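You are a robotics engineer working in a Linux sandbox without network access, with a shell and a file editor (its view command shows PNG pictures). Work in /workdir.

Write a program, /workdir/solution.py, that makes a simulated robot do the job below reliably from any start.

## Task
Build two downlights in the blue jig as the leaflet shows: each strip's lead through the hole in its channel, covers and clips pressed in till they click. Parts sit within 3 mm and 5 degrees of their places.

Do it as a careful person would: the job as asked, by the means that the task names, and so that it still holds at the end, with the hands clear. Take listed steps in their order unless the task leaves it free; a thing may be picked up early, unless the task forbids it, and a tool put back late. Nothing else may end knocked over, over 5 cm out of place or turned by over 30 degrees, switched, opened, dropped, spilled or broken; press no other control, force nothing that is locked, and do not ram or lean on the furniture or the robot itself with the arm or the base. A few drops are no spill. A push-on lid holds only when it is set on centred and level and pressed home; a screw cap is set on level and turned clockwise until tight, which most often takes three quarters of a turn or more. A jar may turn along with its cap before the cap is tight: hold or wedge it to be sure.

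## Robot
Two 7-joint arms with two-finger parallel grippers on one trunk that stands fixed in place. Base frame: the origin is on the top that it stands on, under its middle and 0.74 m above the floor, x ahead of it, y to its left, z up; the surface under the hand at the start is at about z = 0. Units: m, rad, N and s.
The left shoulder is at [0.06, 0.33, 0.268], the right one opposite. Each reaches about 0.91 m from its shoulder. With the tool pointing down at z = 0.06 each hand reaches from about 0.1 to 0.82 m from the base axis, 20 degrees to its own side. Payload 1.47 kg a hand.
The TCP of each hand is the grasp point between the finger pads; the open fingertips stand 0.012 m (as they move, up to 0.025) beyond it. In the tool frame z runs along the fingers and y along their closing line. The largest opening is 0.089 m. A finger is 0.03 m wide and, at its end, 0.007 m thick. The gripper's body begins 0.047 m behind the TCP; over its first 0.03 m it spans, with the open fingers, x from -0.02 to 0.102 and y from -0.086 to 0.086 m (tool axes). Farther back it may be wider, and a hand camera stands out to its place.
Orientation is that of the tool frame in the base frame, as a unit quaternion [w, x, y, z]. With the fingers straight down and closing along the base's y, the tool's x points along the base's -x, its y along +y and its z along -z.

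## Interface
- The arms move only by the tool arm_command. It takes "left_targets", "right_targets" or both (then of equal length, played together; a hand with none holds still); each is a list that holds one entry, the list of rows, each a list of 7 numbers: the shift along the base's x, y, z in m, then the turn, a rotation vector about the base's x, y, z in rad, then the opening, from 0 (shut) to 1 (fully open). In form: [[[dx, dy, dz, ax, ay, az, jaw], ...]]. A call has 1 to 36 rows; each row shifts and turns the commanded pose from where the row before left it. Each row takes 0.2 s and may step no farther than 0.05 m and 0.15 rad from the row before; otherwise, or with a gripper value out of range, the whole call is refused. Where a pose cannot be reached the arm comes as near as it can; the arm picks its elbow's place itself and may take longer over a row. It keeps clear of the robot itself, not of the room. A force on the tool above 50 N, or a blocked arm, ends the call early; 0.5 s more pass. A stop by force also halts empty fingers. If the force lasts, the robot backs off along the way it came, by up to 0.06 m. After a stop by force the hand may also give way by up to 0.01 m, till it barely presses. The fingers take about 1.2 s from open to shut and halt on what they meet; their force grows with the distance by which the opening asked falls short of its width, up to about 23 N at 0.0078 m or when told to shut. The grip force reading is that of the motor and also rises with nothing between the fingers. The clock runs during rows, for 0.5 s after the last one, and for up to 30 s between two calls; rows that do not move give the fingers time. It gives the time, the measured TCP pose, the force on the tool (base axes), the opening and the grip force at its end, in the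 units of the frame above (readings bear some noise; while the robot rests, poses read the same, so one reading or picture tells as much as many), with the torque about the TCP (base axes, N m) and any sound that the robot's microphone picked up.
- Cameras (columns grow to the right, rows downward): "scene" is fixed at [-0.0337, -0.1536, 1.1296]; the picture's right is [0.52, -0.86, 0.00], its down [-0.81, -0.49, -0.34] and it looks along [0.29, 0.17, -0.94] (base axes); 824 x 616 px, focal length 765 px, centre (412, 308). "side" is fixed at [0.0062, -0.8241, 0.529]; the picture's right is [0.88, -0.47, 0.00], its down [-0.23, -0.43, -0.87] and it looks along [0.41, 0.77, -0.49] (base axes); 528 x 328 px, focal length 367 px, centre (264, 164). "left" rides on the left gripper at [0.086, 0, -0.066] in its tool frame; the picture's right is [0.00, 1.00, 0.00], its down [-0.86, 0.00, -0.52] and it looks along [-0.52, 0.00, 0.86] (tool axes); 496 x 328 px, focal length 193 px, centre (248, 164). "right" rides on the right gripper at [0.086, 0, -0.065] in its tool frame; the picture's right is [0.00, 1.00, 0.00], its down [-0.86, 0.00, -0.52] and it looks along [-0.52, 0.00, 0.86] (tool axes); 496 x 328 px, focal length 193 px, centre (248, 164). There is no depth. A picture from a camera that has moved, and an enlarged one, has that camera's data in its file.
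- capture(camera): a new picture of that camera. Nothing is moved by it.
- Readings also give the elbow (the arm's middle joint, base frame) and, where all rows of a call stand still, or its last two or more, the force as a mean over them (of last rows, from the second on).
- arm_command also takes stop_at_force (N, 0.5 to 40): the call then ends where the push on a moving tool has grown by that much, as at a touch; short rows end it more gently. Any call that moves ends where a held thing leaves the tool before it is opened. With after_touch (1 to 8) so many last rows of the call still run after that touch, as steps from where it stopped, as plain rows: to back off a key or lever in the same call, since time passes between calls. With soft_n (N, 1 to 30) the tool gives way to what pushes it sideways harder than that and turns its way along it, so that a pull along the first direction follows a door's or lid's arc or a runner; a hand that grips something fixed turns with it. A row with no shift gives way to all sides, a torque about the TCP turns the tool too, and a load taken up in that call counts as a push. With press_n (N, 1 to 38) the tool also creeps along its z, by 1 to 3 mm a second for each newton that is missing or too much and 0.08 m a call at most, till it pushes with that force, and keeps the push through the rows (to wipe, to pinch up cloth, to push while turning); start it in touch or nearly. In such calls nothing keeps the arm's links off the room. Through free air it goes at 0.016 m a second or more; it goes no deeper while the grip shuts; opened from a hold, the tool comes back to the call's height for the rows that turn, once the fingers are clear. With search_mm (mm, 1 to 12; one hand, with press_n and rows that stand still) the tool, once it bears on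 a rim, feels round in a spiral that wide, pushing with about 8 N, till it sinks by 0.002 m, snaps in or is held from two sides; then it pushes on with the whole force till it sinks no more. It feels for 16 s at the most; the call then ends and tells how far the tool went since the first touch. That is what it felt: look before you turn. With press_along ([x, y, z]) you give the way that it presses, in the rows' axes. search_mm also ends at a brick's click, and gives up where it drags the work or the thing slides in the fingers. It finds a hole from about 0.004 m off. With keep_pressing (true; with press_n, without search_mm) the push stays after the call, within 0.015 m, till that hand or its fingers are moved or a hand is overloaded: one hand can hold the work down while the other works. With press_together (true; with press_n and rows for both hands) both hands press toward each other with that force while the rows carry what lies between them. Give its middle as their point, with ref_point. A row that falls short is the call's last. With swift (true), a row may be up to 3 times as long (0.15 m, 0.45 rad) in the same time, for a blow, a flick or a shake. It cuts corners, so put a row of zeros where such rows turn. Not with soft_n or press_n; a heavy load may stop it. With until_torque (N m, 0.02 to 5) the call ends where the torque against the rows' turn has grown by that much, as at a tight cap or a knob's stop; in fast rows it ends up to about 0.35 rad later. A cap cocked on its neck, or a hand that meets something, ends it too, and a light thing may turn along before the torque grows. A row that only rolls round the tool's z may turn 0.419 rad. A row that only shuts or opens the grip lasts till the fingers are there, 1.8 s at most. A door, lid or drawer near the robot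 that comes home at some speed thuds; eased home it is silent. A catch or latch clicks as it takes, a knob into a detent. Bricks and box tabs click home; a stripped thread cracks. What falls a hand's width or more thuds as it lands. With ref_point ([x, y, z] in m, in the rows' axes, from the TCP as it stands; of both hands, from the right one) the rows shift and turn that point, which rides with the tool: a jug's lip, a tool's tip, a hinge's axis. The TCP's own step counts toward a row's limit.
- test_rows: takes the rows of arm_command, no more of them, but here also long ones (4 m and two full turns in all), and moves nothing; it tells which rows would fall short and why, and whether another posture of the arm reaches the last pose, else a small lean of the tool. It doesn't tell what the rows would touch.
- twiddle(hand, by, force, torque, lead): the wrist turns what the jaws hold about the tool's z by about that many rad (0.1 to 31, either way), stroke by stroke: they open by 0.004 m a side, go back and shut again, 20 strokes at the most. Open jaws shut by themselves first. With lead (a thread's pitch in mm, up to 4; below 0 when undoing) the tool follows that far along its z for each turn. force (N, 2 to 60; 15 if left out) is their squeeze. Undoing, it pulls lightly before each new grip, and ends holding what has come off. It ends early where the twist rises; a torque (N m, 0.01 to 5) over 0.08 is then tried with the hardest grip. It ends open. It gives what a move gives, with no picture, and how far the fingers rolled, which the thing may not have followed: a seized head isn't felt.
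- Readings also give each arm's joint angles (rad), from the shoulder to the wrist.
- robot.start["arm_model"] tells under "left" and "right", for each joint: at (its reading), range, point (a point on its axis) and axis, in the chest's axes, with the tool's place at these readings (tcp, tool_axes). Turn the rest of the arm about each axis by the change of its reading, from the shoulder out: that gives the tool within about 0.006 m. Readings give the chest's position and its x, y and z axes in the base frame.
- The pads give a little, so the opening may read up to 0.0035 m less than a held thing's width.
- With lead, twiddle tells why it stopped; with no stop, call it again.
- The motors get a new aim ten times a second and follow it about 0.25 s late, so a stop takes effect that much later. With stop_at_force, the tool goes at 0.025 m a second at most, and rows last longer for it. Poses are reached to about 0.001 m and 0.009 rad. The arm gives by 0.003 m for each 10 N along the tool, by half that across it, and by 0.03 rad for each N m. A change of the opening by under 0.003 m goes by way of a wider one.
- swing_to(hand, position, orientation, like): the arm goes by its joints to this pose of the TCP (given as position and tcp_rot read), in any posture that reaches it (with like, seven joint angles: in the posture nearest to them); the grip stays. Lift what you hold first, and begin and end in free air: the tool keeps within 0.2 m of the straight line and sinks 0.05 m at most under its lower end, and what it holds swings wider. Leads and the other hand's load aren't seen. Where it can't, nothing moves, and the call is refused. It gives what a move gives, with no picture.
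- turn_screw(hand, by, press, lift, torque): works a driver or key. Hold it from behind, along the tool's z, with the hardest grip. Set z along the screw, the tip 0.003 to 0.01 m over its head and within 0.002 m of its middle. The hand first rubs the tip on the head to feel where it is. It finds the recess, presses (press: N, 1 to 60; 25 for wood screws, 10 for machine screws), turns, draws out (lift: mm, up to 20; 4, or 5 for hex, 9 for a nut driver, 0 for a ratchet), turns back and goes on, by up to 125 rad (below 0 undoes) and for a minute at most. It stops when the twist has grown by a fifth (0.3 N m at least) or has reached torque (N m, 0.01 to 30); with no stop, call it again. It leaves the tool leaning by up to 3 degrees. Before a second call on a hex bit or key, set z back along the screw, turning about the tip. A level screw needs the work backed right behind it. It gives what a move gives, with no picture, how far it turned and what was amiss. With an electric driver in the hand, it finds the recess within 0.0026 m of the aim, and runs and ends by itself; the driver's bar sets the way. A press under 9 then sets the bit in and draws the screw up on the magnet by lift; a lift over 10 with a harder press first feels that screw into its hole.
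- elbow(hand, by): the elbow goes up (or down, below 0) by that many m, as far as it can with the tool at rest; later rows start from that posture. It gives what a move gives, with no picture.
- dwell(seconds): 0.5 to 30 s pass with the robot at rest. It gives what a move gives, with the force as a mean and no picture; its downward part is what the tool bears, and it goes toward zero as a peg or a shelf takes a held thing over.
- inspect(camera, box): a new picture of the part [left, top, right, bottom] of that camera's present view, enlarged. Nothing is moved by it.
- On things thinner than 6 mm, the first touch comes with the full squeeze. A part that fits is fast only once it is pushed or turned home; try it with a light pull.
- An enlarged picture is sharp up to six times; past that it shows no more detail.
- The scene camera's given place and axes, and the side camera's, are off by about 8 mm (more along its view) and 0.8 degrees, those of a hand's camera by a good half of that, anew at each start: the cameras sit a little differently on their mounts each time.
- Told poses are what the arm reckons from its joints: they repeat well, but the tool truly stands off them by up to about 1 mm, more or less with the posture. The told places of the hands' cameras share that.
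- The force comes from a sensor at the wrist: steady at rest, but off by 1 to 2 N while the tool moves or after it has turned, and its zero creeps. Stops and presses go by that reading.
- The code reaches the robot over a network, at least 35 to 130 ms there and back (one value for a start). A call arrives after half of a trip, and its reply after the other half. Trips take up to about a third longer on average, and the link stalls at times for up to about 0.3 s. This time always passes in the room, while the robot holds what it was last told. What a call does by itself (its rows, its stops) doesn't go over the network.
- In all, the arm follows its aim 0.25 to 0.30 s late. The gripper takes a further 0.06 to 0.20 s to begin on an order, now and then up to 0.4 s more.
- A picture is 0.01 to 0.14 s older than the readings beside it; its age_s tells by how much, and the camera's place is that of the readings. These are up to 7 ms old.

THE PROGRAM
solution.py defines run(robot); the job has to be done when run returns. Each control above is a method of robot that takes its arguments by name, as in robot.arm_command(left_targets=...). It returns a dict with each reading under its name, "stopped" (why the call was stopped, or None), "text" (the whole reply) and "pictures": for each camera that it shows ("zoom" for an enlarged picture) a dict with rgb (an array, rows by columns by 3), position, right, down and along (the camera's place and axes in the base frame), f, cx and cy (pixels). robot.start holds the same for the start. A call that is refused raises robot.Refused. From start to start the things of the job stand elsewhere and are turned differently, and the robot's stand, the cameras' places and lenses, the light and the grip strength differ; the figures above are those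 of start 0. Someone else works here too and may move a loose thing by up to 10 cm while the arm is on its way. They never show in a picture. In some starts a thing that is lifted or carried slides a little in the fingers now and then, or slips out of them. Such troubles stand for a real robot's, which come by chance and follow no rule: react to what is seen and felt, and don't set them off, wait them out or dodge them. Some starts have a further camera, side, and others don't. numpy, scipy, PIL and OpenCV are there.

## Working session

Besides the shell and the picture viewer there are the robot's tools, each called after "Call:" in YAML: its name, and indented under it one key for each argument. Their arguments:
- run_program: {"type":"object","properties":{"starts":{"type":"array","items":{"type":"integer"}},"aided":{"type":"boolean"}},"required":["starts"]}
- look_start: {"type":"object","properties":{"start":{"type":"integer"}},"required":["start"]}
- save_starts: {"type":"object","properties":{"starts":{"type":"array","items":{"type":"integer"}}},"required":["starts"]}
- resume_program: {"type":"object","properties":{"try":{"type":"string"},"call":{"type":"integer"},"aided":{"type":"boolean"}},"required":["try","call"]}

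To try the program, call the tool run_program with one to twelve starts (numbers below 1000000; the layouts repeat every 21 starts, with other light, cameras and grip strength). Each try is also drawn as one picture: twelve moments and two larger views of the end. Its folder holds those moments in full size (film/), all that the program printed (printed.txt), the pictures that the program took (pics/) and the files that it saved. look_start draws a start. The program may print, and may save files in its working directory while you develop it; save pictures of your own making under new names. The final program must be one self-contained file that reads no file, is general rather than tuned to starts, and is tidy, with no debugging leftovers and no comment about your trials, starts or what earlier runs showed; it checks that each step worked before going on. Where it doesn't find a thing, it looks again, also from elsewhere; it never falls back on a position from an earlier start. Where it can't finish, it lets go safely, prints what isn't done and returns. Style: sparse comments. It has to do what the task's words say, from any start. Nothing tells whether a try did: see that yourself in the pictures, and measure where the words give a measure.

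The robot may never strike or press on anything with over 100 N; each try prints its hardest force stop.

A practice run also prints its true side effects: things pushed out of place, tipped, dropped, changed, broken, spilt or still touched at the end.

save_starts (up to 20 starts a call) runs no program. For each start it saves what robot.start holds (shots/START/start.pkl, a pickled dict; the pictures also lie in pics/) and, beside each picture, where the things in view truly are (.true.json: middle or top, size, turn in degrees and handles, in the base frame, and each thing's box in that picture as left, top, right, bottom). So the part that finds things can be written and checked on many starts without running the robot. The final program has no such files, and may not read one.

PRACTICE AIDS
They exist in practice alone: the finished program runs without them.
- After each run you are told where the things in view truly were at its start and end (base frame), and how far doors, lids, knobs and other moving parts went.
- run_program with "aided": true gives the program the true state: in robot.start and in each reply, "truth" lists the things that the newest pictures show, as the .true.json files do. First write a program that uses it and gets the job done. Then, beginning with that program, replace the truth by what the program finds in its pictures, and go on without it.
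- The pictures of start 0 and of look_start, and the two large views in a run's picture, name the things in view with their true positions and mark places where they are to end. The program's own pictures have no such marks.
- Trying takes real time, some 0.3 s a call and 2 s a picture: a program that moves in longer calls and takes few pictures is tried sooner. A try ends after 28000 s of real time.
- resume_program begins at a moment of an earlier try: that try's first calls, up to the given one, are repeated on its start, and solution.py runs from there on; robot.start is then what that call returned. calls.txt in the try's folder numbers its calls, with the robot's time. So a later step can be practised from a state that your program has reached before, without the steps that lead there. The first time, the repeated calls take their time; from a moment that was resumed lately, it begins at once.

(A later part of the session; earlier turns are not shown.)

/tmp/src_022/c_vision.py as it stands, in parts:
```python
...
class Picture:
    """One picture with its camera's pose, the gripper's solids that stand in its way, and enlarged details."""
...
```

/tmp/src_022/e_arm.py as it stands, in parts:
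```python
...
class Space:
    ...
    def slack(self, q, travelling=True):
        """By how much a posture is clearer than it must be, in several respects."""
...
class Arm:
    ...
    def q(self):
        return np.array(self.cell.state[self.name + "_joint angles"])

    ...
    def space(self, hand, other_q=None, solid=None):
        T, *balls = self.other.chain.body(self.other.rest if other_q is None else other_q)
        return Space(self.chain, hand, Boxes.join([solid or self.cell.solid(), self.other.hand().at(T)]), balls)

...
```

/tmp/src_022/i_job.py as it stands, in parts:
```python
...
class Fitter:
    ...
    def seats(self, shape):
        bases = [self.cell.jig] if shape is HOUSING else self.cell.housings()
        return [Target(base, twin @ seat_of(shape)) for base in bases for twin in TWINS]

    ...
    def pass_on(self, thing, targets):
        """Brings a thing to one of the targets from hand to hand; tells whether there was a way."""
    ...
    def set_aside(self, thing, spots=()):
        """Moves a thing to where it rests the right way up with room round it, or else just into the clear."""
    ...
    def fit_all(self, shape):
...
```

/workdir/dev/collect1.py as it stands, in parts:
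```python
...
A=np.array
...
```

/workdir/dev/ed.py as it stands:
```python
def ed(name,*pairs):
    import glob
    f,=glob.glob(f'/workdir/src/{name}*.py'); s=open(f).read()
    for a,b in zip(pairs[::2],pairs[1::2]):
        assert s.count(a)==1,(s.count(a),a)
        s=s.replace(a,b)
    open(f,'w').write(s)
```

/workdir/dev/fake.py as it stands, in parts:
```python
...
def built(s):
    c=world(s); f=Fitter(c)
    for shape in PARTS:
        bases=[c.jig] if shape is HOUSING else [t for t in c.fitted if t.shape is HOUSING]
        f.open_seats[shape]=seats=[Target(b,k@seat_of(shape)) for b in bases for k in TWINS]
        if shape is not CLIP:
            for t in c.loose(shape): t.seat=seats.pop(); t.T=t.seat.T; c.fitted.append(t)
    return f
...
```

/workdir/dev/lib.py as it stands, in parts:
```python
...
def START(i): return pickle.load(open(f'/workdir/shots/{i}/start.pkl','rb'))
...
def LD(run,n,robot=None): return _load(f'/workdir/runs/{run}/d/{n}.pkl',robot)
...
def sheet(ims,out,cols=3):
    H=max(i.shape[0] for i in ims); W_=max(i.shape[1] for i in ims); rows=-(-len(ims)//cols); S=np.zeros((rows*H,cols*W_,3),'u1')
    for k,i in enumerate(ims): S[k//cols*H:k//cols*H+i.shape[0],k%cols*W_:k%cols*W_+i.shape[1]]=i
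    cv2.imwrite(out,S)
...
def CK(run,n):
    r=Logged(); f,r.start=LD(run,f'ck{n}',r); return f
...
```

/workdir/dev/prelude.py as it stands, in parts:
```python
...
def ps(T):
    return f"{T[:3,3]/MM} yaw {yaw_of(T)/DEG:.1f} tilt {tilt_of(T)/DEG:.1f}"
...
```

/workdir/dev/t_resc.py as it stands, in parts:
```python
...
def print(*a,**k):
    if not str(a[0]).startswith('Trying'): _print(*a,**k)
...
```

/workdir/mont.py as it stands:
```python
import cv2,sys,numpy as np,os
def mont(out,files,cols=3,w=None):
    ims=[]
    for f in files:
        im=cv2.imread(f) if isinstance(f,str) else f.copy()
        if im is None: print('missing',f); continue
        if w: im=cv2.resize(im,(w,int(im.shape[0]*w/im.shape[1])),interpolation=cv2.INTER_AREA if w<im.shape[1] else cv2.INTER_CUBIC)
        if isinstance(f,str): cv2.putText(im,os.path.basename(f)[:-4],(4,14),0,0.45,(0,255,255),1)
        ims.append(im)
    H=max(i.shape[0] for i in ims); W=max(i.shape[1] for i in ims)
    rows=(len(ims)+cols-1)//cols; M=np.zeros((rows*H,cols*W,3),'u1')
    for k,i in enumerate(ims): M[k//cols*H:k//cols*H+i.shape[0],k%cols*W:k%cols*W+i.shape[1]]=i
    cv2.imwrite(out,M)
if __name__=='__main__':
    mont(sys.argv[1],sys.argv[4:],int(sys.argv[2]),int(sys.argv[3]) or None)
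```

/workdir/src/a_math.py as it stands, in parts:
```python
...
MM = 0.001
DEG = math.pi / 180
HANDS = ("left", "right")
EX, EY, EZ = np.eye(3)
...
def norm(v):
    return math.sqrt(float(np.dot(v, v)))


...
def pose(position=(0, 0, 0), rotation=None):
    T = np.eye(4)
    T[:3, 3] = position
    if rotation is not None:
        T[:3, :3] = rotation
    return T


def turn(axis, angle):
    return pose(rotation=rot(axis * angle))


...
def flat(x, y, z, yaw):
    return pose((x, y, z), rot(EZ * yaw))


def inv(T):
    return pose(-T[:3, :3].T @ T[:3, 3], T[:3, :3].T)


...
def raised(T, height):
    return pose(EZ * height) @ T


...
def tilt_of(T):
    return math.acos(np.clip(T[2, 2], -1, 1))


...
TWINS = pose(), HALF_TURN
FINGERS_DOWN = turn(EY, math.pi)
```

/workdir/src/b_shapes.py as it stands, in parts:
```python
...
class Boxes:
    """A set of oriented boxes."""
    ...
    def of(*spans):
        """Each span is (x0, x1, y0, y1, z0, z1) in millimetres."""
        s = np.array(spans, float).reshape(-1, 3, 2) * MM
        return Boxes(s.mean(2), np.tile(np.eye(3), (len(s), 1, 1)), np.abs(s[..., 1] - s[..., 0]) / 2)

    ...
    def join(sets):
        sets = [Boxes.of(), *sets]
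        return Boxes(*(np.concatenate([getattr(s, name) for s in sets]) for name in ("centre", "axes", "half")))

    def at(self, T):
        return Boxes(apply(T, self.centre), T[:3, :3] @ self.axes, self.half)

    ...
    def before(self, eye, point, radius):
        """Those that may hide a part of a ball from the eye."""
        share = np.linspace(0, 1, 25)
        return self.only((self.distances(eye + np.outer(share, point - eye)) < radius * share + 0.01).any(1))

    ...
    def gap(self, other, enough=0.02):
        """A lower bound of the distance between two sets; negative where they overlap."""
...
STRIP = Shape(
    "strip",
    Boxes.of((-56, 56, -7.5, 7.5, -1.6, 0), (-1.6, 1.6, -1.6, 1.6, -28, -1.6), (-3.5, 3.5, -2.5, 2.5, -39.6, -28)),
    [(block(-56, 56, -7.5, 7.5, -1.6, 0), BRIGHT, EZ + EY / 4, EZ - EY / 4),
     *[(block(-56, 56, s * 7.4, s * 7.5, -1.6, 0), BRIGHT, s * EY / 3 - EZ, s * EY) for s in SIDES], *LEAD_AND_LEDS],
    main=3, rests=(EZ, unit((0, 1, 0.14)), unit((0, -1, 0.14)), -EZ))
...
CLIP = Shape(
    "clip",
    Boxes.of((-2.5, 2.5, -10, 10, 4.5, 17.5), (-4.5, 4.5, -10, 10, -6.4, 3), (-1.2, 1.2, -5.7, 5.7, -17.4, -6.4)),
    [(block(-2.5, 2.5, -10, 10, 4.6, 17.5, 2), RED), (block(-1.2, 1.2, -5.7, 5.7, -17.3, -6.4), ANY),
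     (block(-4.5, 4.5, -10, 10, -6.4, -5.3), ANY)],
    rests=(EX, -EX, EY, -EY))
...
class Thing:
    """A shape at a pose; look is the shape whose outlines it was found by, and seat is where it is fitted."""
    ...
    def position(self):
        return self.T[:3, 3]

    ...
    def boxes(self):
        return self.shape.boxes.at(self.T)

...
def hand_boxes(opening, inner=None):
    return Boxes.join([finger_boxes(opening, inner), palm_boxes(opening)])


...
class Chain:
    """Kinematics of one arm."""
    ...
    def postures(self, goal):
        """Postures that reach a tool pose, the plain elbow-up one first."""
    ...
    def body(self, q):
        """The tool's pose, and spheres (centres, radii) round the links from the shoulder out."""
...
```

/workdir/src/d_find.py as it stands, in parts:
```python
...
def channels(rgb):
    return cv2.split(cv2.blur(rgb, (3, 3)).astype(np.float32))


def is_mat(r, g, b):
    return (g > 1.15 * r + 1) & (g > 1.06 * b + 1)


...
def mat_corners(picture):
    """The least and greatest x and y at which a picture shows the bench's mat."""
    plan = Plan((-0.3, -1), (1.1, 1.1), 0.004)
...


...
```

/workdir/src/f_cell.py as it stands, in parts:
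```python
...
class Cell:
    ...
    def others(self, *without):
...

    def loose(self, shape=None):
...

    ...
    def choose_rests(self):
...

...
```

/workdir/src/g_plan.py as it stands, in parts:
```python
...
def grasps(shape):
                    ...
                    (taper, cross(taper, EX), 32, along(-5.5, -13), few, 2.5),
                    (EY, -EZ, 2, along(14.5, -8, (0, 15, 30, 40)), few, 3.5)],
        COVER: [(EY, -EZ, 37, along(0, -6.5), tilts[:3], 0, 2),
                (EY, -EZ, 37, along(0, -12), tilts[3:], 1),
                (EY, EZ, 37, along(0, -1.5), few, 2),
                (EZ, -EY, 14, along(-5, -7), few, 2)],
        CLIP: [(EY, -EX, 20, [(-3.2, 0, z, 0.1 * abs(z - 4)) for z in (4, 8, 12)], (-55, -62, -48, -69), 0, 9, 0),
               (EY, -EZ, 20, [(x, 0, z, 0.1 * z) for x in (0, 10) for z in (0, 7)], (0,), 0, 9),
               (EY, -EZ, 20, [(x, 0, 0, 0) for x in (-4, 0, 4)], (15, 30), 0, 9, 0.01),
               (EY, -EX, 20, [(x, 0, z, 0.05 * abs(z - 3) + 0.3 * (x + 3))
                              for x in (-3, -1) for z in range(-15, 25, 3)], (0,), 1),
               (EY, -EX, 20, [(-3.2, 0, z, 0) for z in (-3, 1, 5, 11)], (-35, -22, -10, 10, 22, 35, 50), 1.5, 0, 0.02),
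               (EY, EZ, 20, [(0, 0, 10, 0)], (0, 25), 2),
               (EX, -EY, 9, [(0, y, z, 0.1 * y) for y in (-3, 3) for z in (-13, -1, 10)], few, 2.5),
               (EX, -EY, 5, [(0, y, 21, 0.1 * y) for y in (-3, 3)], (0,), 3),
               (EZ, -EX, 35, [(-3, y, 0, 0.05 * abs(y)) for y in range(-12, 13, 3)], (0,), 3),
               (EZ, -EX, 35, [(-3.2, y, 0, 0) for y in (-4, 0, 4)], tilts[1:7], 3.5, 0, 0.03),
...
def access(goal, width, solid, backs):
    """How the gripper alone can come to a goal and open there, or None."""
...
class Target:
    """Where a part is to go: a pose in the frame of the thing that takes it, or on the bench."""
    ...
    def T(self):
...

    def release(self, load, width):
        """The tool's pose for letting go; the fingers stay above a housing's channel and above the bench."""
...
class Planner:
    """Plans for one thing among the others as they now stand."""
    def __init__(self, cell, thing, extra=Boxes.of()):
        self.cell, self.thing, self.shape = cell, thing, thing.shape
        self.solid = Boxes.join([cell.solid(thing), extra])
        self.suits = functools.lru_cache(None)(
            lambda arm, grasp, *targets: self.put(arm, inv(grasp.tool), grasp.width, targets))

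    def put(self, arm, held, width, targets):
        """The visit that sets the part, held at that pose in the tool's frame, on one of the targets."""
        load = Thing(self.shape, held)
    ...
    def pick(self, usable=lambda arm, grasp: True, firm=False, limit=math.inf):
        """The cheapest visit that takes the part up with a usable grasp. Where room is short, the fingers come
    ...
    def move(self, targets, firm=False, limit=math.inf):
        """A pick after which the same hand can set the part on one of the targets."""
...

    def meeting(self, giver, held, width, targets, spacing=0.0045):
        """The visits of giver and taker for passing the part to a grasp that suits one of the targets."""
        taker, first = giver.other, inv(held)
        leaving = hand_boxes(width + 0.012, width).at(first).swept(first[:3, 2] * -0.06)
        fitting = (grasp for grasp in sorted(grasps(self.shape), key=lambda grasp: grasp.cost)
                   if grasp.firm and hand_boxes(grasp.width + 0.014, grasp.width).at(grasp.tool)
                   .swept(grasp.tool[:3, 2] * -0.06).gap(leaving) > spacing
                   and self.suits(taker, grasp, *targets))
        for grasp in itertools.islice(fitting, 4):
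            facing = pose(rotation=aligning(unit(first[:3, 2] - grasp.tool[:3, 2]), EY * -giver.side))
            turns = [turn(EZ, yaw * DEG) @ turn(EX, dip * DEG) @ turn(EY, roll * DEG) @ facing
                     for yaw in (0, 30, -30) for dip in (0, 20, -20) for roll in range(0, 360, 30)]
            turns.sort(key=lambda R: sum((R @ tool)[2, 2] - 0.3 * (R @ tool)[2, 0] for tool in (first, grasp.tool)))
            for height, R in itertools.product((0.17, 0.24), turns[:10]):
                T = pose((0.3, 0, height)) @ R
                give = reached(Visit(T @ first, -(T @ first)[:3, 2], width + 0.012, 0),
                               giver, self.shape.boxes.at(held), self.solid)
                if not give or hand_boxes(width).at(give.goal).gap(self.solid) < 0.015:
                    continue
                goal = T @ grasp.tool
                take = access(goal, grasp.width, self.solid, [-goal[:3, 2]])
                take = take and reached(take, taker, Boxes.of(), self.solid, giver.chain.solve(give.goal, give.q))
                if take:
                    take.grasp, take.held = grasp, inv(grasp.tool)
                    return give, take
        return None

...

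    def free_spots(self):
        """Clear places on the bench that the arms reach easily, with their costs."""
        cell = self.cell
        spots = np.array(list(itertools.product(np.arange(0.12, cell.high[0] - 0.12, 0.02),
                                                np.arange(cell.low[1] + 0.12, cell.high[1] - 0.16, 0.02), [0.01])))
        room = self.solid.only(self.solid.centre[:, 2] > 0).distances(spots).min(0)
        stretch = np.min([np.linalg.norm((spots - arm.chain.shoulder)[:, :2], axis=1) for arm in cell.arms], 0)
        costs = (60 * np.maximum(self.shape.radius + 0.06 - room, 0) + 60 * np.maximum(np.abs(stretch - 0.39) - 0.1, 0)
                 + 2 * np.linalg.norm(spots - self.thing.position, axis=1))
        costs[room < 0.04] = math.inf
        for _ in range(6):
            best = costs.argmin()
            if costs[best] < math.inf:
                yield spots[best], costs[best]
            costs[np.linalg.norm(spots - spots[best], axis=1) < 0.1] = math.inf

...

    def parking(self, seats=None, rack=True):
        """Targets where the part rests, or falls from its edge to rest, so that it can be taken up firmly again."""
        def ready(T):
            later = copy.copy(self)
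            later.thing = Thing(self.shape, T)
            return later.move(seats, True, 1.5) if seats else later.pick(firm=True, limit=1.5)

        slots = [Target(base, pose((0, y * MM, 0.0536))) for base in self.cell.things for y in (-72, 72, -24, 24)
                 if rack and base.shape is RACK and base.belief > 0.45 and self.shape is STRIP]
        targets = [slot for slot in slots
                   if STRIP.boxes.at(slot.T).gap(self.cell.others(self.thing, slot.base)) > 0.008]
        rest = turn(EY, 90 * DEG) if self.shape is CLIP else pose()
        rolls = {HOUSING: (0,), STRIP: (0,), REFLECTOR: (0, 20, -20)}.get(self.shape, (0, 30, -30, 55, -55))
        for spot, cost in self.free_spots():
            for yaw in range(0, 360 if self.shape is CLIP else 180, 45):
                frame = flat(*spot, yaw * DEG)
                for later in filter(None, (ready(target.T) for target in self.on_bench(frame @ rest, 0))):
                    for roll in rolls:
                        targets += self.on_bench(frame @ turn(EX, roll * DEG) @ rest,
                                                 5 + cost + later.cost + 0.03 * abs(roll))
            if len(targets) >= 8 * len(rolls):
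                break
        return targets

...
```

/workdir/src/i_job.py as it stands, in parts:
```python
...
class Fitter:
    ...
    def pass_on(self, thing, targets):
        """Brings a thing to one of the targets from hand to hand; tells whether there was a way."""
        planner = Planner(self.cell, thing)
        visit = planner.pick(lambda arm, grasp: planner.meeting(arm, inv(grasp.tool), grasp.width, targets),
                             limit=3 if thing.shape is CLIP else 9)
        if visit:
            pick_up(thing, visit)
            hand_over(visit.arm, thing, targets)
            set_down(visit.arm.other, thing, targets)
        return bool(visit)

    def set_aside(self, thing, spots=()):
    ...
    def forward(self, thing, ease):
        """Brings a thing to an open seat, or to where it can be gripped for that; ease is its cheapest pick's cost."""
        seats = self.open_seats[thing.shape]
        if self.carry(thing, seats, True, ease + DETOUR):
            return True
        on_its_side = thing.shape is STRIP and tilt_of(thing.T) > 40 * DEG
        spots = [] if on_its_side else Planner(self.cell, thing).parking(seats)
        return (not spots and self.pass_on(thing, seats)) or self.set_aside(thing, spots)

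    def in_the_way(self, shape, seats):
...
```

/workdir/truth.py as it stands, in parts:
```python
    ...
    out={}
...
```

```bash
cd /workdir && cat > /tmp/t3.py <<'E'
exec(open('/workdir/dev/lib.py').read())
f=CK('022_start123',680); c=f.cell
t=c.loose(CLIP)[0]; seats=f.open_seats[CLIP]; P=Planner(c,t)
print([a.rest for a in c.arms])
print('links3 links7 own foot between across hand-balls')
seen=set()
for g in grasps(CLIP):
    if g.firm and g.cost<0.1:
        for tw in TWINS:
            tg=Target(seats[0].base,seats[0].seat@tw); load=Thing(CLIP,inv(g.tool)); goal=tg.release(load,g.width)
            v=access(goal,g.width,P.solid,[EZ]); key=(round(math.degrees(math.asin(goal[0,2]))),bool(goal[2,0]>0))
            if key[0]>15 and key not in seen:
                seen.add(key); print(key,bool(v), round(hand_boxes(g.width).at(goal).gap(P.solid)/MM,1))
                if not v: continue
                for a in c.arms:
                    hand=Boxes.join([hand_boxes(v.opening),load.boxes]); sp=a.space(hand,None,P.solid)
                    for d in (0,0.05):
                        r=[(sp.slack(q,False).min(),q) for q in a.chain.postures(v.before(d))]
                        if r: m,q=max(r,key=lambda e:e[0]); print('  ',a.name,d,len(r),q.round(2),(sp.slack(q,False)/MM).round())
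E
python3 /tmp/t3.py | tail -50; grep -E -A12 "^\[569 " runs/022_start118/log.txt | cut -c1-200 | tail -1;  grep -E "^\[58[0-9] " runs/022_start118/log.txt | cut -c1-200 | grep q=
```

```text
[array([-0.7854, -0.6   ,  0.    ,  2.2   ,  0.    ,  1.54  ,  0.    ]), array([-0.7854, -0.6   ,  0.    ,  2.2   ,  0.    ,  1.54  ,  0.    ])]
links3 links7 own foot between across hand-balls
(35, True) False 2.8
(35, False) False 2.8
(28, True) True 5.1
   right 0 9 [-0.74 -1.14  1.9   1.77  0.73  0.89  1.03] [ -78.  -66.  147.  469.  182. -102.  -24.]
   right 0.05 9 [ 1.44  0.48  0.    1.76 -0.61  0.94  1.83] [  21.   33.  142.  470.  245. -103.  -56.]
(28, False) True 5.1
   right 0 8 [-0.73 -1.16  1.89  1.77  0.76  0.9  -2.12] [ -78.  -66.  146.  469.  182. -102.  -23.]
   right 0.05 8 [ 1.44  0.48  0.    1.76 -0.61  0.94 -1.31] [  21.   33.  142.  470.  245. -103.  -59.]
(42, True) False -6.3
(42, False) False -6.3
(21, True) True 6.6
   right 0 7 [ 1.41  0.55 -0.03  1.77 -0.48  0.82  1.74] [ 18.  30. 148. 471. 245. -90. -15.]
   right 0.05 8 [ 2.07  0.62 -0.81  1.76  0.1   0.85  1.34] [ 30.  42. 152. 471. 285. -76. -60.]
(21, False) True 6.6
   right 0 7 [ 1.41  0.55 -0.03  1.77 -0.48  0.82 -1.4 ] [ 18.  30. 148. 471. 245. -90. -36.]
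   right 0.05 8 [ 2.07  0.62 -0.8   1.76  0.1   0.85 -1.8 ] [ 31.  43. 152. 472. 285. -76. -61.]
[583 858s] load #145 clip bel 0.82 sup 0.87 n 124 tool d=[-0.  -0.  -0.1] r=[ 0.  0. -0.] 
[580 853s]   . swing l  [175.  -56.2 193.3] F [ 0.1 -0.3  0. ] w 20.1  q=0.82,0.26,0.07,1.98,0.67,1.61,-2.48
[581 857s]   . swing l  [436.6 233.8 147.2] F [ 0.  -0.5  0.5] w 20.1  q=0.18,0.32,0.00,1.88,0.10,1.55,0.15
[585 862s]   . arm_c l {'stop_at_force': 8, 'rows': '14 [ -0.2   0.2 -59.6] jaw 0.0'} [436.3 233.9  87.4] F [ 0.1  0.  -0.2] w 20.1  q=0.18,0.41,0.01,1.93,0.11,1.40,0.13
```

```bash
cd /workdir && cat > /tmp/t3.py <<'E'
exec(open('/workdir/dev/ed.py').read())
ed('g_',"""            lambda arm, grasp, *targets: self.put(arm, inv(grasp.tool), grasp.width, targets))
""","""            lambda arm, grasp, *targets: self.put(arm, inv(grasp.tool), grasp.width, targets))
        self.passes = functools.lru_cache(None)(
            lambda arm, grasp, *targets: self.meeting(arm, inv(grasp.tool), grasp.width, targets))
""",
"""    def meeting(self, giver""",'''    def relay(self, targets):
        """A pick after which the other hand can take the part over and set it on one of the targets."""
        return self.pick(lambda arm, grasp: self.passes(arm, grasp, *targets), limit=3 if self.shape is CLIP else 9)

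    def meeting(self, giver''',
"""    def free_spots(self):
""","""    def free_spots(self, shared=False):
""",
'''"""Clear places on the bench that the arms reach easily, with their costs."""''','''"""Clear places on the bench that one arm reaches easily, or if shared both, with their costs."""''',
"""        stretch = np.min([np.linalg.norm((spots - arm.chain.shoulder)[:, :2], axis=1) for arm in cell.arms], 0)
        costs = (60 * np.maximum(self.shape.radius + 0.06 - room, 0) + 60 * np.maximum(np.abs(stretch - 0.39) - 0.1, 0)
                 + 2 * np.linalg.norm(spots - self.thing.position, axis=1))
""","""        near, far = np.sort([np.linalg.norm((spots - arm.chain.shoulder)[:, :2], axis=1) for arm in cell.arms], 0)
        faults = [self.shape.radius + 0.06 - room, np.abs(near - 0.39) - 0.1, shared * (far - 0.6)]
        costs = 60 * np.maximum(faults, 0).sum(0) + 2 * np.linalg.norm(spots - self.thing.position, axis=1)
""",
'''    def parking(self, seats=None, rack=True):
        """Targets where the part rests, or falls from its edge to rest, so that it can be taken up firmly again."""
''','''    def parking(self, seats=None, rack=True, relayed=False):
        """Targets where the part rests, or falls from its edge to rest, so that it can be taken up well again."""
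''',
"""            return later.move(seats, True, 1.5) if seats""","""            if relayed:
                return later.relay(seats)
            return later.move(seats, True, 1.5) if seats""",
"for spot, cost in self.free_spots():\n            for yaw in range","for spot, cost in self.free_spots(relayed):\n            for yaw in range")
ed('i_',"""        planner = Planner(self.cell, thing)
        visit = planner.pick(lambda arm, grasp: planner.meeting(arm, inv(grasp.tool), grasp.width, targets),
                             limit=3 if thing.shape is CLIP else 9)
""","""        visit = Planner(self.cell, thing).relay(targets)
""",
"""        on_its_side = thing.shape is STRIP and tilt_of(thing.T) > 40 * DEG
        spots = [] if on_its_side else Planner(self.cell, thing).parking(seats)
        return (not spots and self.pass_on(thing, seats)) or self.set_aside(thing, spots)
""","""        planner = Planner(self.cell, thing)
        on_its_side = thing.shape is STRIP and tilt_of(thing.T) > 40 * DEG
        spots = [] if on_its_side else planner.parking(seats)
        if not spots and self.pass_on(thing, seats):
            return True
        if not spots and not on_its_side:
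            spots = planner.parking(seats, relayed=True)
        return self.set_aside(thing, spots)
""")
E
python3 /tmp/t3.py
cat > dev/t_clips.py <<'E'
"""t_clips.py seed n: clip stage with the jig moved about and clips at random places"""
import sys; A=sys.argv[1:]; sys.argv=['x']; __name__='x'
exec(open('/workdir/dev/fake.py').read())
def DEBUG(*a):
    if a[0]=='SETBACK': OUT.append(str(a[1])); raise KeyboardInterrupt
    if a[0]=='checkpoint' and len(OUT)>16: OUT.append('LOOP'); raise KeyboardInterrupt
rng=np.random.default_rng(int(A[0]))
for x,y in eval(A[1]):
    s=21; OUT=[]; f=built(s); c=f.cell; d=np.array([x,y,0])-c.jig.position; d[2]=0
    for t in c.things[1:]: t.T=pose(d)@t.T
    c.low=c.low+d[:2]; c.high=c.high+d[:2]; c.choose_rests()
    side=np.sign(y) if rng.random()<.7 else -np.sign(y)
    for t in c.loose(CLIP):
        while 1:
            t.T=flat(rng.uniform(.1,.55),side*rng.uniform(.25,.55),.0045,rng.uniform(0,7))@turn(EY,90*DEG)
            if t.boxes.gap(c.others(t),.05)>.02 and (t.position[:2]>c.low+.03).all() and (t.position[:2]<c.high-.1).all(): break
    t0=time.time()
    try: ok=f.fit_all(CLIP)
    except KeyboardInterrupt: ok=False
    print(x,y,side,ok,round(time.time()-t0),'s',' '.join(OUT),flush=True)
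E
(timeout 570 python3 dev/t_clips.py 1 "[(.33,.17),(.28,.17),(.28,.2),(.28,.12),(.33,.17)]" > /tmp/f1.txt 2>&1 & timeout 570 python3 dev/t_clips.py 2 "[(.33,-.17),(.28,-.17),(.28,-.13),(.33,-.13),(.28,-.08)]" > /tmp/f2.txt 2>&1; wait); tail -n 12 /tmp/f1.txt /tmp/f2.txt | cut -c1-300
```

```text
==> /tmp/f1.txt <==
0.33 0.17 1.0 True 134 s clL1.0 clL1.7w20>aside clL0.4 clL2.1 clL2.1>aside clR1.7w20 clL0.3

==> /tmp/f2.txt <==
0.33 -0.17 -1.0 True 106 s clR0.4 clR0.5 clR0.5>aside clR0.4 clL2.8w20>aside clL1.8w20 clR0.5
```

```bash
cd /workdir && for r in runs/0{12,13,17,20,22}_*; do s=${r##*start}; echo "$((s%21)) $(grep -m1 ' jig \[' $r/log.txt | sed 's/.*jig//')"; done | sort -n | awk '!a[$1]++' | cut -c1-24 | paste - - - - ; cat > /tmp/t4.py <<'E'
import sys; sys.argv=['x']; __name__='x'
exec(open('/workdir/dev/fake.py').read())
for x,y in [(.28,.12),(.28,.145),(.28,.17),(.28,-.13),(.28,-.17),(.33,.22)]:
    s=21; f=built(s); c=f.cell; d=np.array([x,y,0])-c.jig.position; d[2]=0
    for t in c.things[1:]: t.T=pose(d)@t.T
    c.low=c.low+d[:2]; c.high=c.high+d[:2]; c.choose_rests()
    t=c.loose(CLIP)[0]; c.things=[o for o in c.things if o.shape is not CLIP]; P=Planner(c,t)
    seat=min(f.open_seats[CLIP],key=lambda s:s.T[0,3]-abs(s.T[1,3]))
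    print(x,y,ps(seat.T))
    for a in c.arms:
        print('  ',a.name,sorted({(round(math.degrees(math.asin(v.goal[0,2]))),bool(v.goal[0,0]>0)) for g in grasps(CLIP) if g.firm for v in [P.suits(a,g,seat)] if v}))
        for yaw in (0,180):
            goal=flat(*seat.T[:2,3],0.078,yaw*DEG)@FINGERS_DOWN; sp=a.space(hand_boxes(.034),None,P.solid)
            for h in (0,.05):
                r=[(sp.slack(q,False).min(),q) for q in a.chain.postures(raised(goal,h))]
                if r: m,q=max(r,key=lambda e:e[0]); m<0 and print('       ',yaw,h,q.round(2),(sp.slack(q,False)/MM).round())
                else: print('       ',yaw,h,'none')
E
timeout 500 python3 /tmp/t4.py | tail -70
```

```text
0  [279.9 119.8   0. ] y	1  [330.2 169.5   0. ] y	2  [330.   19.6   0. ] y	3  [330.2 170.1   0. ] y
4  [329.3 169.5   0. ] y	5  [329.5 169.9   0. ] y	6  [280.4  69.7   0. ] y	7  [329.5  19.9   0. ] y
8  [330.1  20.3   0. ] y	9  [279.7 119.4   0. ] y	10  [279.7  19.6   0. ] 	11  [329.4  70.2   0. ] 
12 	13  [329.7 169.7   0. ] 	14  [329.5 169.5   0. ] 	15  [329.4 120.1   0. ] 
16  [330.2  70.5   0. ] 	17  [280.  -30.4   0. ] 	18  [329.4 170.2   0. ] 	19  [ 330.3 -129.9    0.
0.28 0.12 [198.1 185.1  56.4] yaw 180.0 tilt 0.0
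   left [(-30, False), (-15, False), (-15, True), (0, False), (0, True)]
   right []
        0 0 [ 1.65  0.43 -0.36  1.97  0.21  0.78 -1.98] [ 79.  91. 153. 416. 245. -18. -17.]
        0 0.05 [ 1.77  0.36 -0.5   1.93  0.22  0.91 -1.98] [ 96. 108. 149. 416. 257. -16. -32.]
        180 0 [ 0.97  0.43  0.36  1.97 -0.21  0.78  1.45] [ 79.  91. 153. 416. 199. -18. -17.]
        180 0.05 [ 0.85  0.36  0.5   1.93 -0.22  0.91  1.46] [ 96. 108. 149. 416. 195. -15. -32.]
0.28 0.145 [198.1 210.1  56.4] yaw 180.0 tilt 0.0
   left [(-30, False), (-15, False), (-15, True), (0, False), (0, True)]
   right []
        0 0 [ 1.57  0.49 -0.28  1.86  0.18  0.82 -1.94] [ 62.  74. 152. 440. 251. -34. -30.]
        0 0.05 [ 0.71  0.5   0.71  1.81 -0.38  0.98 -1.57] [ 81.  93. 145. 440. 198. -32. -42.]
        180 0 [ 1.07  0.49  0.28  1.86 -0.18  0.82  1.44] [ 62.  74. 152. 440. 217. -34. -25.]
        180 0.05 [ 0.93  0.43  0.44  1.82 -0.22  0.94  1.47] [ 81.  93. 148. 440. 211. -32. -42.]
0.28 0.17 [198.1 235.1  56.4] yaw 180.0 tilt 0.0
   left [(-30, False), (-15, False), (-15, True)]
        0 0 none
        180 0 none
   right []
        0 0 [ 1.5   0.55 -0.19  1.74  0.13  0.86 -1.9 ] [ 45.  57. 151. 464. 258. -47. -53.]
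        0 0.05 [-0.88 -1.02  1.8   1.63  1.02  1.35 -2.39] [-41. -29. 122. 464. 197. -52. -57.]
        180 0 [ 1.34  0.54 -0.01  1.74  0.01  0.85  1.33] [ 45.  57. 152. 464. 247. -47. -25.]
        180 0.05 [ 1.02  0.5   0.37  1.7  -0.21  0.98  1.46] [ 66.  78. 147. 464. 229. -44. -43.]
0.28 -0.13 [ 197.9 -194.9   56.4] yaw 180.0 tilt 0.0
   left []
        0 0 [ 1.62  0.45 -0.33  1.92  0.2   0.8  -1.96] [ 72.  84. 153. 425. 248. -25. -22.]
        0 0.05 [-0.79 -0.88  1.81  1.82  0.92  1.23 -2.41] [-30. -18. 126. 426. 172. -25. -38.]
        180 0 [ 1.01  0.45  0.33  1.92 -0.2   0.8   1.45] [ 72.  84. 153. 425. 206. -25. -21.]
        180 0.05 [ 0.88  0.39  0.48  1.88 -0.22  0.92  1.46] [ 90. 102. 149. 425. 201. -22. -38.]
   right [(-30, False), (-15, False), (-15, True), (0, False), (0, True)]
0.28 -0.17 [ 197.9 -234.9   56.4] yaw 180.0 tilt 0.0
   left []
        0 0 [ 1.5   0.55 -0.19  1.74  0.13  0.86 -1.9 ] [ 45.  57. 151. 464. 258. -47. -53.]
        0 0.05 [-0.88 -1.02  1.8   1.63  1.02  1.35 -2.39] [-42. -30. 122. 464. 197. -52. -58.]
        180 0 [ 1.34  0.54 -0.01  1.74  0.01  0.85  1.33] [ 45.  57. 152. 464. 247. -47. -25.]
        180 0.05 [ 1.02  0.5   0.37  1.7  -0.21  0.98  1.46] [ 66.  78. 147. 464. 229. -44. -43.]
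   right [(-30, False), (-15, False), (-15, True)]
        0 0 none
        180 0 none
0.33 0.22 [248.1 285.1  56.4] yaw 180.0 tilt 0.0
   left [(-30, False), (-15, False), (-15, True), (0, True)]
   right [(-15, True)]
        0 0 [ 1.27  0.75 -0.    1.4   0.    0.99 -1.87] [ 69.  81. 147. 526. 275.  -9. -55.]
        0 0.05 [ 1.28  0.69 -0.01  1.35  0.01  1.1  -1.87] [ 87.  99. 142. 526. 279.  -1. -60.]
        180 0 [ 0.79  0.89  0.71  1.37 -0.6   1.1   1.59] [ 69.  81. 139. 526. 245.  -3.  16.]
        180 0.05 [ 1.28  0.69 -0.01  1.35  0.01  1.1   1.27] [ 87.  99. 142. 526. 279.  -1.   7.]
```

```bash
cd /workdir && cat > /tmp/t3.py <<'E'
exec(open('/workdir/dev/ed.py').read())
ed('g_',"[(x, 0, 0, 0) for x in (-4, 0, 4)], (15, 30), 0, 9, 0.01),","[(x, 0, z, 0.2 * z) for x in (-4, 0, 4) for z in (0, 7)], (15, 30), 0, 9, 0.01),")
E
python3 /tmp/t3.py
(timeout 570 python3 dev/t_clips.py 1 "[(.28,.12),(.33,.17),(.28,.17)]" > /tmp/f1.txt 2>&1 & timeout 570 python3 dev/t_clips.py 2 "[(.28,-.13),(.33,-.13),(.28,-.08),(.28,-.17)]" > /tmp/f2.txt 2>&1; wait); tail -n 12 /tmp/f1.txt /tmp/f2.txt | cut -c1-300
```

```text
==> /tmp/f1.txt <==
0.28 0.12 1.0 True 142 s clL0.5>aside clR0.4 clL0.7>aside clR0.6 clL1.7w20 clR0.7 clL2.0>aside clR1.8w20 clL0.2
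0.33 0.17 1.0 True 91 s clL1.0 clL1.1w20>aside clL0.4 clR1.9>aside clL0.4 clL3.2>aside clR1.7w20 clL0.3
0.28 0.17 1.0 True 193 s clL0.6 clL1.0 clL1.2w20>aside clL0.5 clL4.4>aside clR1.9w20 clL1.2

==> /tmp/f2.txt <==
0.28 -0.13 -1.0 True 47 s clR0.6 clR0.5 clR1.9w20 clL1.0 clL2.7w20 clR1.2
0.33 -0.13 1.0 True 49 s clL0.8 clL1.2w20>aside clL0.4 clL1.3w20>aside clL0.5 clL2.5w20 clR1.6
0.28 -0.08 1.0 True 142 s clL1.0w20>aside clR0.3 clL1.2w20>aside clR0.5 clR2.8w20>aside clR0.5 clR3.3w20>aside clR1.7w20 clL0.8
0.28 -0.17 -1.0 True 178 s clR0.4 clR0.5>aside clR0.4 clR1.2w20>aside clR0.4 clR2.0w20>aside clL2.0w20 clR0.5
```

```bash
cd /workdir && python3 dev/gaps.py 022 | cut -c1-200; grep -B7 "SETBACK the fingers did not get" runs/022_start128/log.txt | cut -c1-210 | grep -v "swing"; echo; grep -B42 "SETBACK the clip did not go" runs/022_start122/log.txt | cut -c1-190 | grep -E "PLAN|load|base|touch|STOP" | tail -16
```

```text
022_start128 [301 381s strip #52 False z [-0. -0. -1.]
022_start128 [444 547s strip #64 False z [-0. -0. -1.] rack:6.0@1 strip:5.3@2
[295 371s]   . arm_c l {'stop_at_force': 8, 'rows': '4 [ 0.3 -0.3 19.2] jaw 29.0'} [331.7 111.8 123.6] F [ 0.   0.3 -0.3] w 28.8  
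[296 373s]   . arm_c l {'rows': '5 [-0.6 -0.3 50.1] jaw 29.0'} [331.  111.  173.8] F [ 0.3  0.2 -0.4] w 28.8  q=0.63,-0.34,0.04,2.55,0.02,0.94,0.67
[297 373s] placed #51 strip bel 0.99 sup 0.99 n 140 d=[ 0.4 -0.5 -0. ] r=[ 0.  -0.   0.1] [330.7 110.5  55.7] yaw 0.0 tilt 0.0
[297 373s] PLAN strip [490.8 232.4  53.6] yaw -179.8 tilt 0.0 left cost 0.0 width 15 open 29 tooltilt 0 at [ 0.   0.  19.1]
[300 376s] take #52 strip bel 0.96 sup 0.95 n 98 d=[-0.1 -0.3  0. ] r=[0. 0. 0.] [490.7 232.2  53.6] yaw -179.8 tilt 0.0
[301 381s]   . arm_c l {'stop_at_force': 8, 'rows': '19 [  1.2   0.9 -82.7] jaw 29.0'} [492.9 234.3  90.4] F [-0.1 -0.1 -0.4] w 28.8  q=0.26,0.13,-0.04,2.33,0.01,0.69,0.22
[301 381s] SETBACK the fingers did not get to the strip
--
[438 535s] placed #62 strip bel 0.98 sup 0.99 n 140 d=[-0.2 -0.5 -0. ] r=[-0.  -0.   0.4] [329.8  58.4  55.7] yaw 0.3 tilt 0.0
[438 535s] PLAN strip [586.3 293.8  39.6] yaw 77.4 tilt 0.0 left cost 0.1 width 15 open 29 tooltilt 0 at [ 0.   0.  19.1]
[441 539s] take #63 strip bel 0.99 sup 0.99 n 139 d=[ 0.4  0.1 -0. ] r=[ 0.  -0.  -0.1] [586.8 293.9  39.6] yaw 77.3 tilt 0.0
[442 545s]   . arm_c l {'stop_at_force': 8, 'rows': '22 [  1.    1.  -96.7] jaw 29.0'} [586.6 296.1  77.8] F [-0.1  0.   0.1] w 28.8  q=0.08,0.39,-0.02,1.99,0.01,0.76,1.41
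[443 545s] take #64 strip bel 0.98 sup 0.97 n 278 d=[ 0.3 -0.2 -0. ] r=[ 0. -0. -0.] [587.1 293.7  39.6] yaw 77.2 tilt 0.0
[444 547s]   . arm_c l {'stop_at_force': 3.5, 'rows': '7 [  0.3  -0.2 -18. ] jaw 29.0'} [586.1 296.4  60. ] F [ 0.   0.1 -0.2] w 28.8  
[444 547s] SETBACK the fingers did not get to the strip

[677 906s] HEARD ['hardest press of base, trunk or arm so far: 68 N'] None
[678 906s] load #167 clip bel 0.73 sup 0.76 n 143 tool d=[-0. -0. -0.] r=[-0.  0.  0.] 
[679 906s] base #168 housing bel 0.00 sup 0.00 n 0 d=[0. 0. 0.] r=[0. 0. 0.] [280.  -93.9  29.9] yaw -0.0 tilt 0.1
[680 907s] HEARD ['hardest press of base, trunk or arm so far: 68 N'] None
[681 911s]   . arm_c r {'stop_at_force': 3.5, 'rows': '22 [  0.    0.5 -21.1] jaw 0.0'} [384.8 -94.8  67.3] F [ 0.  -0.2  0.8] w 19.9 STOP row 18  the force on the tool changed by as much as
[681 911s] HEARD ['hardest press of base, trunk or arm so far: 68 N'] None
[681 911s] touch [ 0.2 -0.4  1.2] False
[682 912s]   . arm_c r {'stop_at_force': 8, 'rows': '9 [ 0.  0. -8.] jaw 0.0'} [385.2 -94.7  67.3] F [ 0.3 -0.1  0.9] w 19.9 STOP row 5 ( the force on the tool changed by as much as  
[682 912s] HEARD ['hardest press of base, trunk or arm so far: 68 N'] None
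[683 914s] HEARD ['hardest press of base, trunk or arm so far: 68 N'] None
[684 914s] load #169 clip bel 0.65 sup 0.69 n 147 tool d=[0.2 0.2 0.2] r=[ 0.  0. -0.] 
[685 914s] base #170 housing bel 0.00 sup 0.00 n 0 d=[0. 0. 0.] r=[0. 0. 0.] [280.  -93.9  29.9] yaw -0.0 tilt 0.1
[686 915s] HEARD ['hardest press of base, trunk or arm so far: 68 N'] None
[687 918s]   . arm_c r {'stop_at_force': 3.5, 'rows': '22 [ -0.5  -0.3 -21.5] jaw 0.0'} [393.6 -93.8  77.1] F [ 0.  -0.2 -0.4] w 19.9 STOP row 8 ( the force on the tool changed by as much as
[687 918s] HEARD ['hardest press of base, trunk or arm so far: 68 N'] None
[687 918s] touch [-0.   0.4 10.8] False
```

View /workdir/v/s.png

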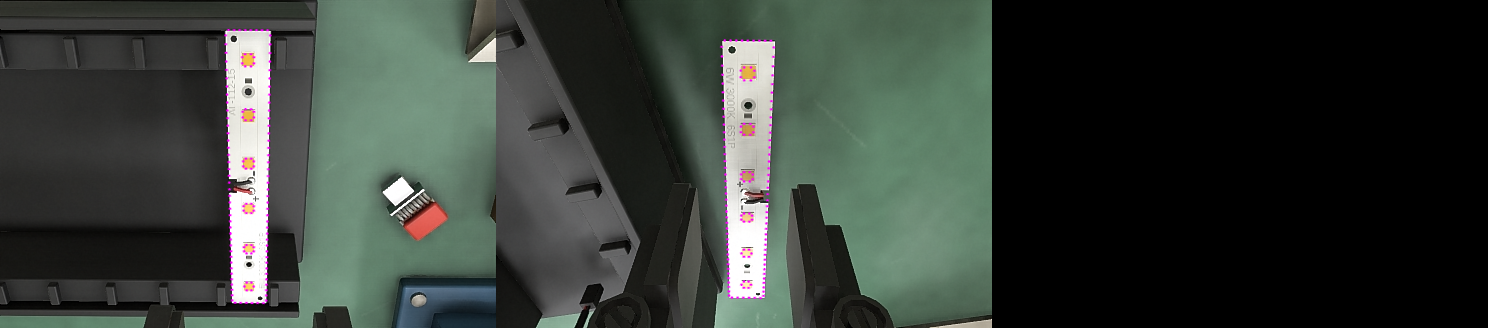

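```bash
cd /workdir && for r in runs/0{12,13,17,20,22}_*; do m=$(grep -o "hardest press[^']*" $r/log.txt | uniq | tr '\n' ';' | sed 's/hardest press of base, trunk or arm so far://g'); [ -n "$m" ] && echo $r $m; done; n=$(grep -n -m1 "hardest press" runs/022_start122/log.txt | cut -d: -f1); sed -n "$((n-14)),$((n+14))p" runs/022_start122/log.txt | cut -c1-230; sed -n 60,125p dev/prelude.py | grep -n -i -B2 -A3 "HEARD" | cut -c1-250
```

```text
runs/022_start122 68 N;
11-            _N[2] = r.get("time_s", _N[2])
12-            h = k.get("hand") or ("left" if "left_targets" in k else "right" if "right_targets" in k else None)
13:            heard = [l for l in r["text"].split("\n") if name != "inspect" and not l.startswith(("left", "right", "time_s", "chest", "stopped", "head", "stops so"))]
14-            if h:
15-                o = {a: b for a, b in k.items() if a not in ("hand", "left_targets", "right_targets", "like", "orientation", "position")}
16-                R = np.zeros((1, 7))
--
18-                    R = np.array(k[h + "_targets"][0]); o["rows"] = f"{len(R)} {R.sum(0)[:3]/MM} jaw {R[-1,6]*88.9:.1f}"
19-                log("  .", name[:5], h[0], o or "", np.array(r[h + "_position"]) / MM, "F", np.array(r[h + "_wrist_force"]), f"w {r[h+'_gripper_width']/MM:.1f}", ("STOP " + r["stopped"][11:18] + r["stopped"].split(":")[-1][:45]) if r["stopped"] el
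20:            if heard: log("HEARD", heard, r.get("heard"))
21-            return r
22-        return f
23-REFUSED_COUNTS = 0sed: invalid option -- '5'
Usage: sed [OPTION]... {script-only-if-no-other-script} [input-file]...

  -n, --quiet, --silent
                 suppress automatic printing of pattern space
      --debug
                 annotate program execution
  -e script, --expression=script
                 add the script to the commands to be executed
  -f script-file, --file=script-file
                 add the contents of script-file to the commands to be executed
  --follow-symlinks
                 follow symlinks when processing in place
  -i[SUFFIX], --in-place[=SUFFIX]
                 edit files in place (makes backup if SUFFIX supplied)
  -l N, --line-length=N
                 specify the desired line-wrap length for the 'l' command
  --posix
                 disable all GNU extensions.
  -E, -r, --regexp-extended
                 use extended regular expressions in the script
                 (for portability use POSIX -E).
  -s, --separate
                 consider files as separate rather than as a single,
                 continuous long stream.
      --sandbox
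                 operate in sandbox mode (disable e/r/w commands).
  -u, --unbuffered
                 load minimal amounts of data from the input files and flush
                 the output buffers more often
  -z, --null-data
                 separate lines by NUL characters
      --help     display this help and exit
      --version  output version information and exit

If no -e, --expression, -f, or --file option is given, then the first
non-option argument is taken as the sed script to interpret.  All
remaining arguments are names of input files; if no input files are
specified, then the standard input is read.

GNU sed home page: <https://www.gnu.org/software/sed/>.
General help using GNU software: <https://www.gnu.org/gethelp/>.
```

```bash
cd /workdir && head -24 runs/022_start122/log.txt | cut -c1-230; echo; head -8 runs/017_start80/log.txt | cut -c1-200; cat runs/022_start122/printed.txt | head; ls runs/022_start122/film; ls runs/022_start122/pics | head
```

```text
[1 1s]   . swing l  [459.6  60.3 280.8] F [0.2 0.2 0.2] w 88.9  q=0.48,0.01,0.11,1.87,0.00,1.25,-2.54
[2 5s]   . swing l  [330.1 457.2 360.6] F [ 1.5 -1.4 -0.7] w 88.9  q=-0.44,-0.60,0.00,2.20,0.00,1.54,-0.01
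[4 8s]   . swing r  [ 382.1 -382.4  288.2] F [0.4 0.9 1.9] w 88.9  q=-0.67,-0.53,0.29,2.34,0.35,1.38,-0.02
[5 11s]   . swing r  [ 224.8 -119.5  280.3] F [0.7 1.  0.9] w 88.9  q=0.47,-0.73,-0.02,2.57,0.52,1.45,-1.89
[15 16s]   . swing r  [ 271.1 -541.4  360. ] F [0.5 0.6 1.6] w 88.9  q=-0.75,-0.60,-0.02,2.20,-0.01,1.54,0.01
[17 20s]   . swing l  [288.4  53.3 273.6] F [ 1.7 -0.1 -1.4] w 88.9  q=0.90,-0.19,-0.06,2.08,0.06,1.50,0.85
[18 22s]   . swing l  [ 93.5 173.5 408.6] F [ 1.1 -4.  -0.1] w 88.9  q=2.38,-1.13,0.00,2.37,-0.57,2.04,1.71
[19 23s]   . swing l  [143.2 174.4 342. ] F [ 1.8 -4.1  0.6] w 88.9 STOP ft hand the arm was blocked; the commanded pose is n q=2.36,-1.36,-0.11,2.62,-0.67,2.01,1.66
[19 23s] HEARD ['the left upper arm leant on something, up to 71 N', 'hardest press of base, trunk or arm so far: 68 N'] None
[20 24s]   . swing l  [144.6 172.3 337.5] F [ 1.8 -4.   0.1] w 88.9 STOP ft hand the arm was blocked; the commanded pose is n q=2.35,-1.35,-0.12,2.62,-0.68,2.00,1.69
[20 24s] HEARD ['the left upper arm leant on something, up to 44 N', 'hardest press of base, trunk or arm so far: 68 N'] None
[21 26s]   . swing l  [142.  173.  346.5] F [ 1.9 -3.7  0.3] w 88.9 STOP ft hand the arm was blocked; the commanded pose is n q=2.35,-1.33,-0.11,2.59,-0.66,2.00,1.68
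[21 26s] HEARD ['the left upper arm leant on something, up to 33 N', 'hardest press of base, trunk or arm so far: 68 N'] None
[22 27s]   . swing l  [142.2 103.8 476.5] F [ 1.4 -4.3 -0.3] w 88.9  q=2.23,-0.90,-0.15,2.09,-0.69,1.96,1.48
[22 27s] HEARD ['the left upper arm leant on something, up to 17 N', 'hardest press of base, trunk or arm so far: 68 N'] None
[23 29s]   . swing l  [149.2 -15.5 356.2] F [ 1.9 -2.1 -0.3] w 88.9  q=1.49,-0.43,-0.06,2.10,-0.16,1.46,0.95
[23 29s] HEARD ['hardest press of base, trunk or arm so far: 68 N'] None
[24 31s]   . swing l  [272.  431.  352.1] F [ 1.7 -2.6 -1.1] w 88.9  q=-0.26,-0.92,-0.22,2.40,0.01,1.56,-0.76
[24 31s] HEARD ['hardest press of base, trunk or arm so far: 68 N'] None
[25 33s]   . swing l  [169.  359.6 409. ] F [ 1.3 -3.8  0.1] w 88.9  q=-0.65,-1.29,-0.24,2.40,0.32,1.93,-1.32
[25 33s] HEARD ['hardest press of base, trunk or arm so far: 68 N'] None
[26 34s]   . swing l  [168.9 429.4 278.8] F [ 1.5 -4.1 -0.2] w 88.9  q=-0.68,-1.31,-0.50,2.74,0.06,1.66,-1.53
[26 34s] HEARD ['hardest press of base, trunk or arm so far: 68 N'] None
[27 35s] HEARD ['hardest press of base, trunk or arm so far: 68 N'] None

[1 4s]   . swing l  [348.8 407.7 359.9] F [0.6 0.1 1.2] w 88.8  q=-0.28,-0.60,0.01,2.20,0.01,1.54,-0.00
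[3 8s]   . swing r  [166.  -57.9 279.6] F [ 0.   0.1 -0.2] w 88.8  q=1.50,-1.00,-0.01,2.79,-0.50,1.07,1.11
[5 10s]   . arm_c r {'rows': '1 [0. 0. 0.] jaw 88.9'} [166.2 -57.9 279.8] F [ 0.2  0.2 -0.1] w 88.8  
[14 15s]   . swing r  [ 271.1 -541.6  360.6] F [ 0.2  0.  -0.4] w 88.8  q=-0.76,-0.60,-0.02,2.20,-0.01,1.54,0.01
[16 18s]   . swing l  [312.5 110.1 397.6] F [0.7 0.7 1.2] w 88.8  q=0.77,-0.54,-0.01,2.08,-0.07,1.51,1.12
[17 20s]   . swing l  [ 10.  -35.5 436.9] F [0.4 0.1 1.2] w 88.8  q=1.81,-0.48,-0.02,1.95,-0.13,1.47,2.25
[18 22s]   . swing l  [ 91.4 150.  408.3] F [0.3 0.5 1.3] w 88.8  q=2.49,-0.78,-0.25,2.15,-0.51,2.21,2.47
[19 23s]   . swing l  [161.8 149.2 278.3] F [0.7 0.5 1.5] w 88.8  q=2.28,-1.01,-0.38,2.61,-0.69,1.91,2.37
Trying again: the strip slipped out of its grip.
Trying again: the clip did not go home.
Trying again: the clip slipped out of its grip.
Both downlights are built.
00_0s.png
01_34s.png
02_86s.png
03_139s.png
04_211s.png
05_330s.png
06_457s.png
07_698s.png
08_819s.png
09_961s.png
10_1182s.png
11_1377s.png
000_left.json
000_left.png
000_right.json
000_right.png
000_scene.json
000_scene.png
000_side.json
000_side.png
009_zoom.json
009_zoom.png
```

Call:
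save_starts:
  starts: [122]

```text
shots/122: start.pkl, pics/000_scene.true.json, pics/000_right.true.json, pics/000_left.true.json, pics/000_side.true.json
```

```bash
cd /workdir && cat > /tmp/t4.py <<'E'
exec(open('/workdir/dev/lib.py').read())
S=START(122); ims=[]
for k,shot in S['pictures'].items():
    p=Picture(shot,pose(),Boxes.of()); print(k,shot['along'],mat_corners(p))
    im=p.rgb[...,::-1].copy(); m=is_mat(*channels(p.rgb)); im2=im.copy(); im2[m]=(255,0,255); ims+=[cv2.resize(x,(496,int(496*x.shape[0]/x.shape[1]))) for x in (im,im2)] if k!='side' else []
sheet(ims[::2]+ims[1::2],'/workdir/v/s.png',3)
ch=Chain(S,'left'); T,c,r=ch.body(np.array([2.36,-1.36,-0.11,2.62,-0.67,2.01,1.66])); print(c[:9],(c[:,1]+r).max())
print(np.vstack([Chain(S,h).body(np.array(S[h+'_joint angles']))[1][:,:2] for h in HANDS]).max(0)+.06)
d=LD('022_start122',1); print(d['low'],d['high'])
for p in d['pictures']:
    q=copy.copy(p); q.correction=pose(); print(p.eye,mat_corners(q)[1],mat_corners(p)[1])
E
python3 /tmp/t4.py
```

```text
scene [ 0.077   0.0882 -0.9931] [array([-0.1 , -0.64]), array([0.696, 0.604])]
right [ 0.5168  0.0028 -0.8561] [array([ 0.088, -0.652]), array([ 0.708, -0.168])]
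left [ 0.5162  0.0033 -0.8565] [array([ 0.324, -0.336]), array([0.68 , 0.392])]
side [ 0.3632  0.8972 -0.2512] [array([-0.124, -0.672]), array([0.532, 0.536])]
[[ 0.0599  0.3303  0.268 ]
 [-0.0035  0.3942  0.268 ]
 [ 0.0575  0.4547  0.2864]
 [ 0.1405  0.4525  0.2987]
 [ 0.2125  0.4817  0.314 ]
 [ 0.2596  0.5204  0.3803]
 [ 0.3169  0.4652  0.3718]
 [ 0.2984  0.4464  0.4621]
 [ 0.2299  0.4594  0.4807]] 0.5783624339632516
[0.5197 0.4213]
[-0.092 -0.636] [0.68  0.576]
[ 0.2011 -0.0823  0.3906] [0.628 0.46 ] [0.636 0.484]
[0.1984 0.4086 0.3822] [0.592 0.588] [0.596 0.588]
[0.4137 0.4084 0.3822] [0.7   0.588] [0.692 0.588]
[0.4248 0.1631 0.3827] [0.696 0.584] [0.692 0.588]
[ 0.4329 -0.0895  0.3906] [0.668 0.404] [0.688 0.424]
[ 0.4316 -0.3381  0.3909] [0.676 0.16 ] [0.692 0.172]
[ 0.4303 -0.5849  0.3901] [ 0.676 -0.052] [ 0.692 -0.044]
[ 0.2017 -0.5855  0.3903] [ 0.664 -0.012] [ 0.692 -0.008]
[ 0.2663 -0.3336  0.3899] [0.64 0.12] [0.656 0.148]
```

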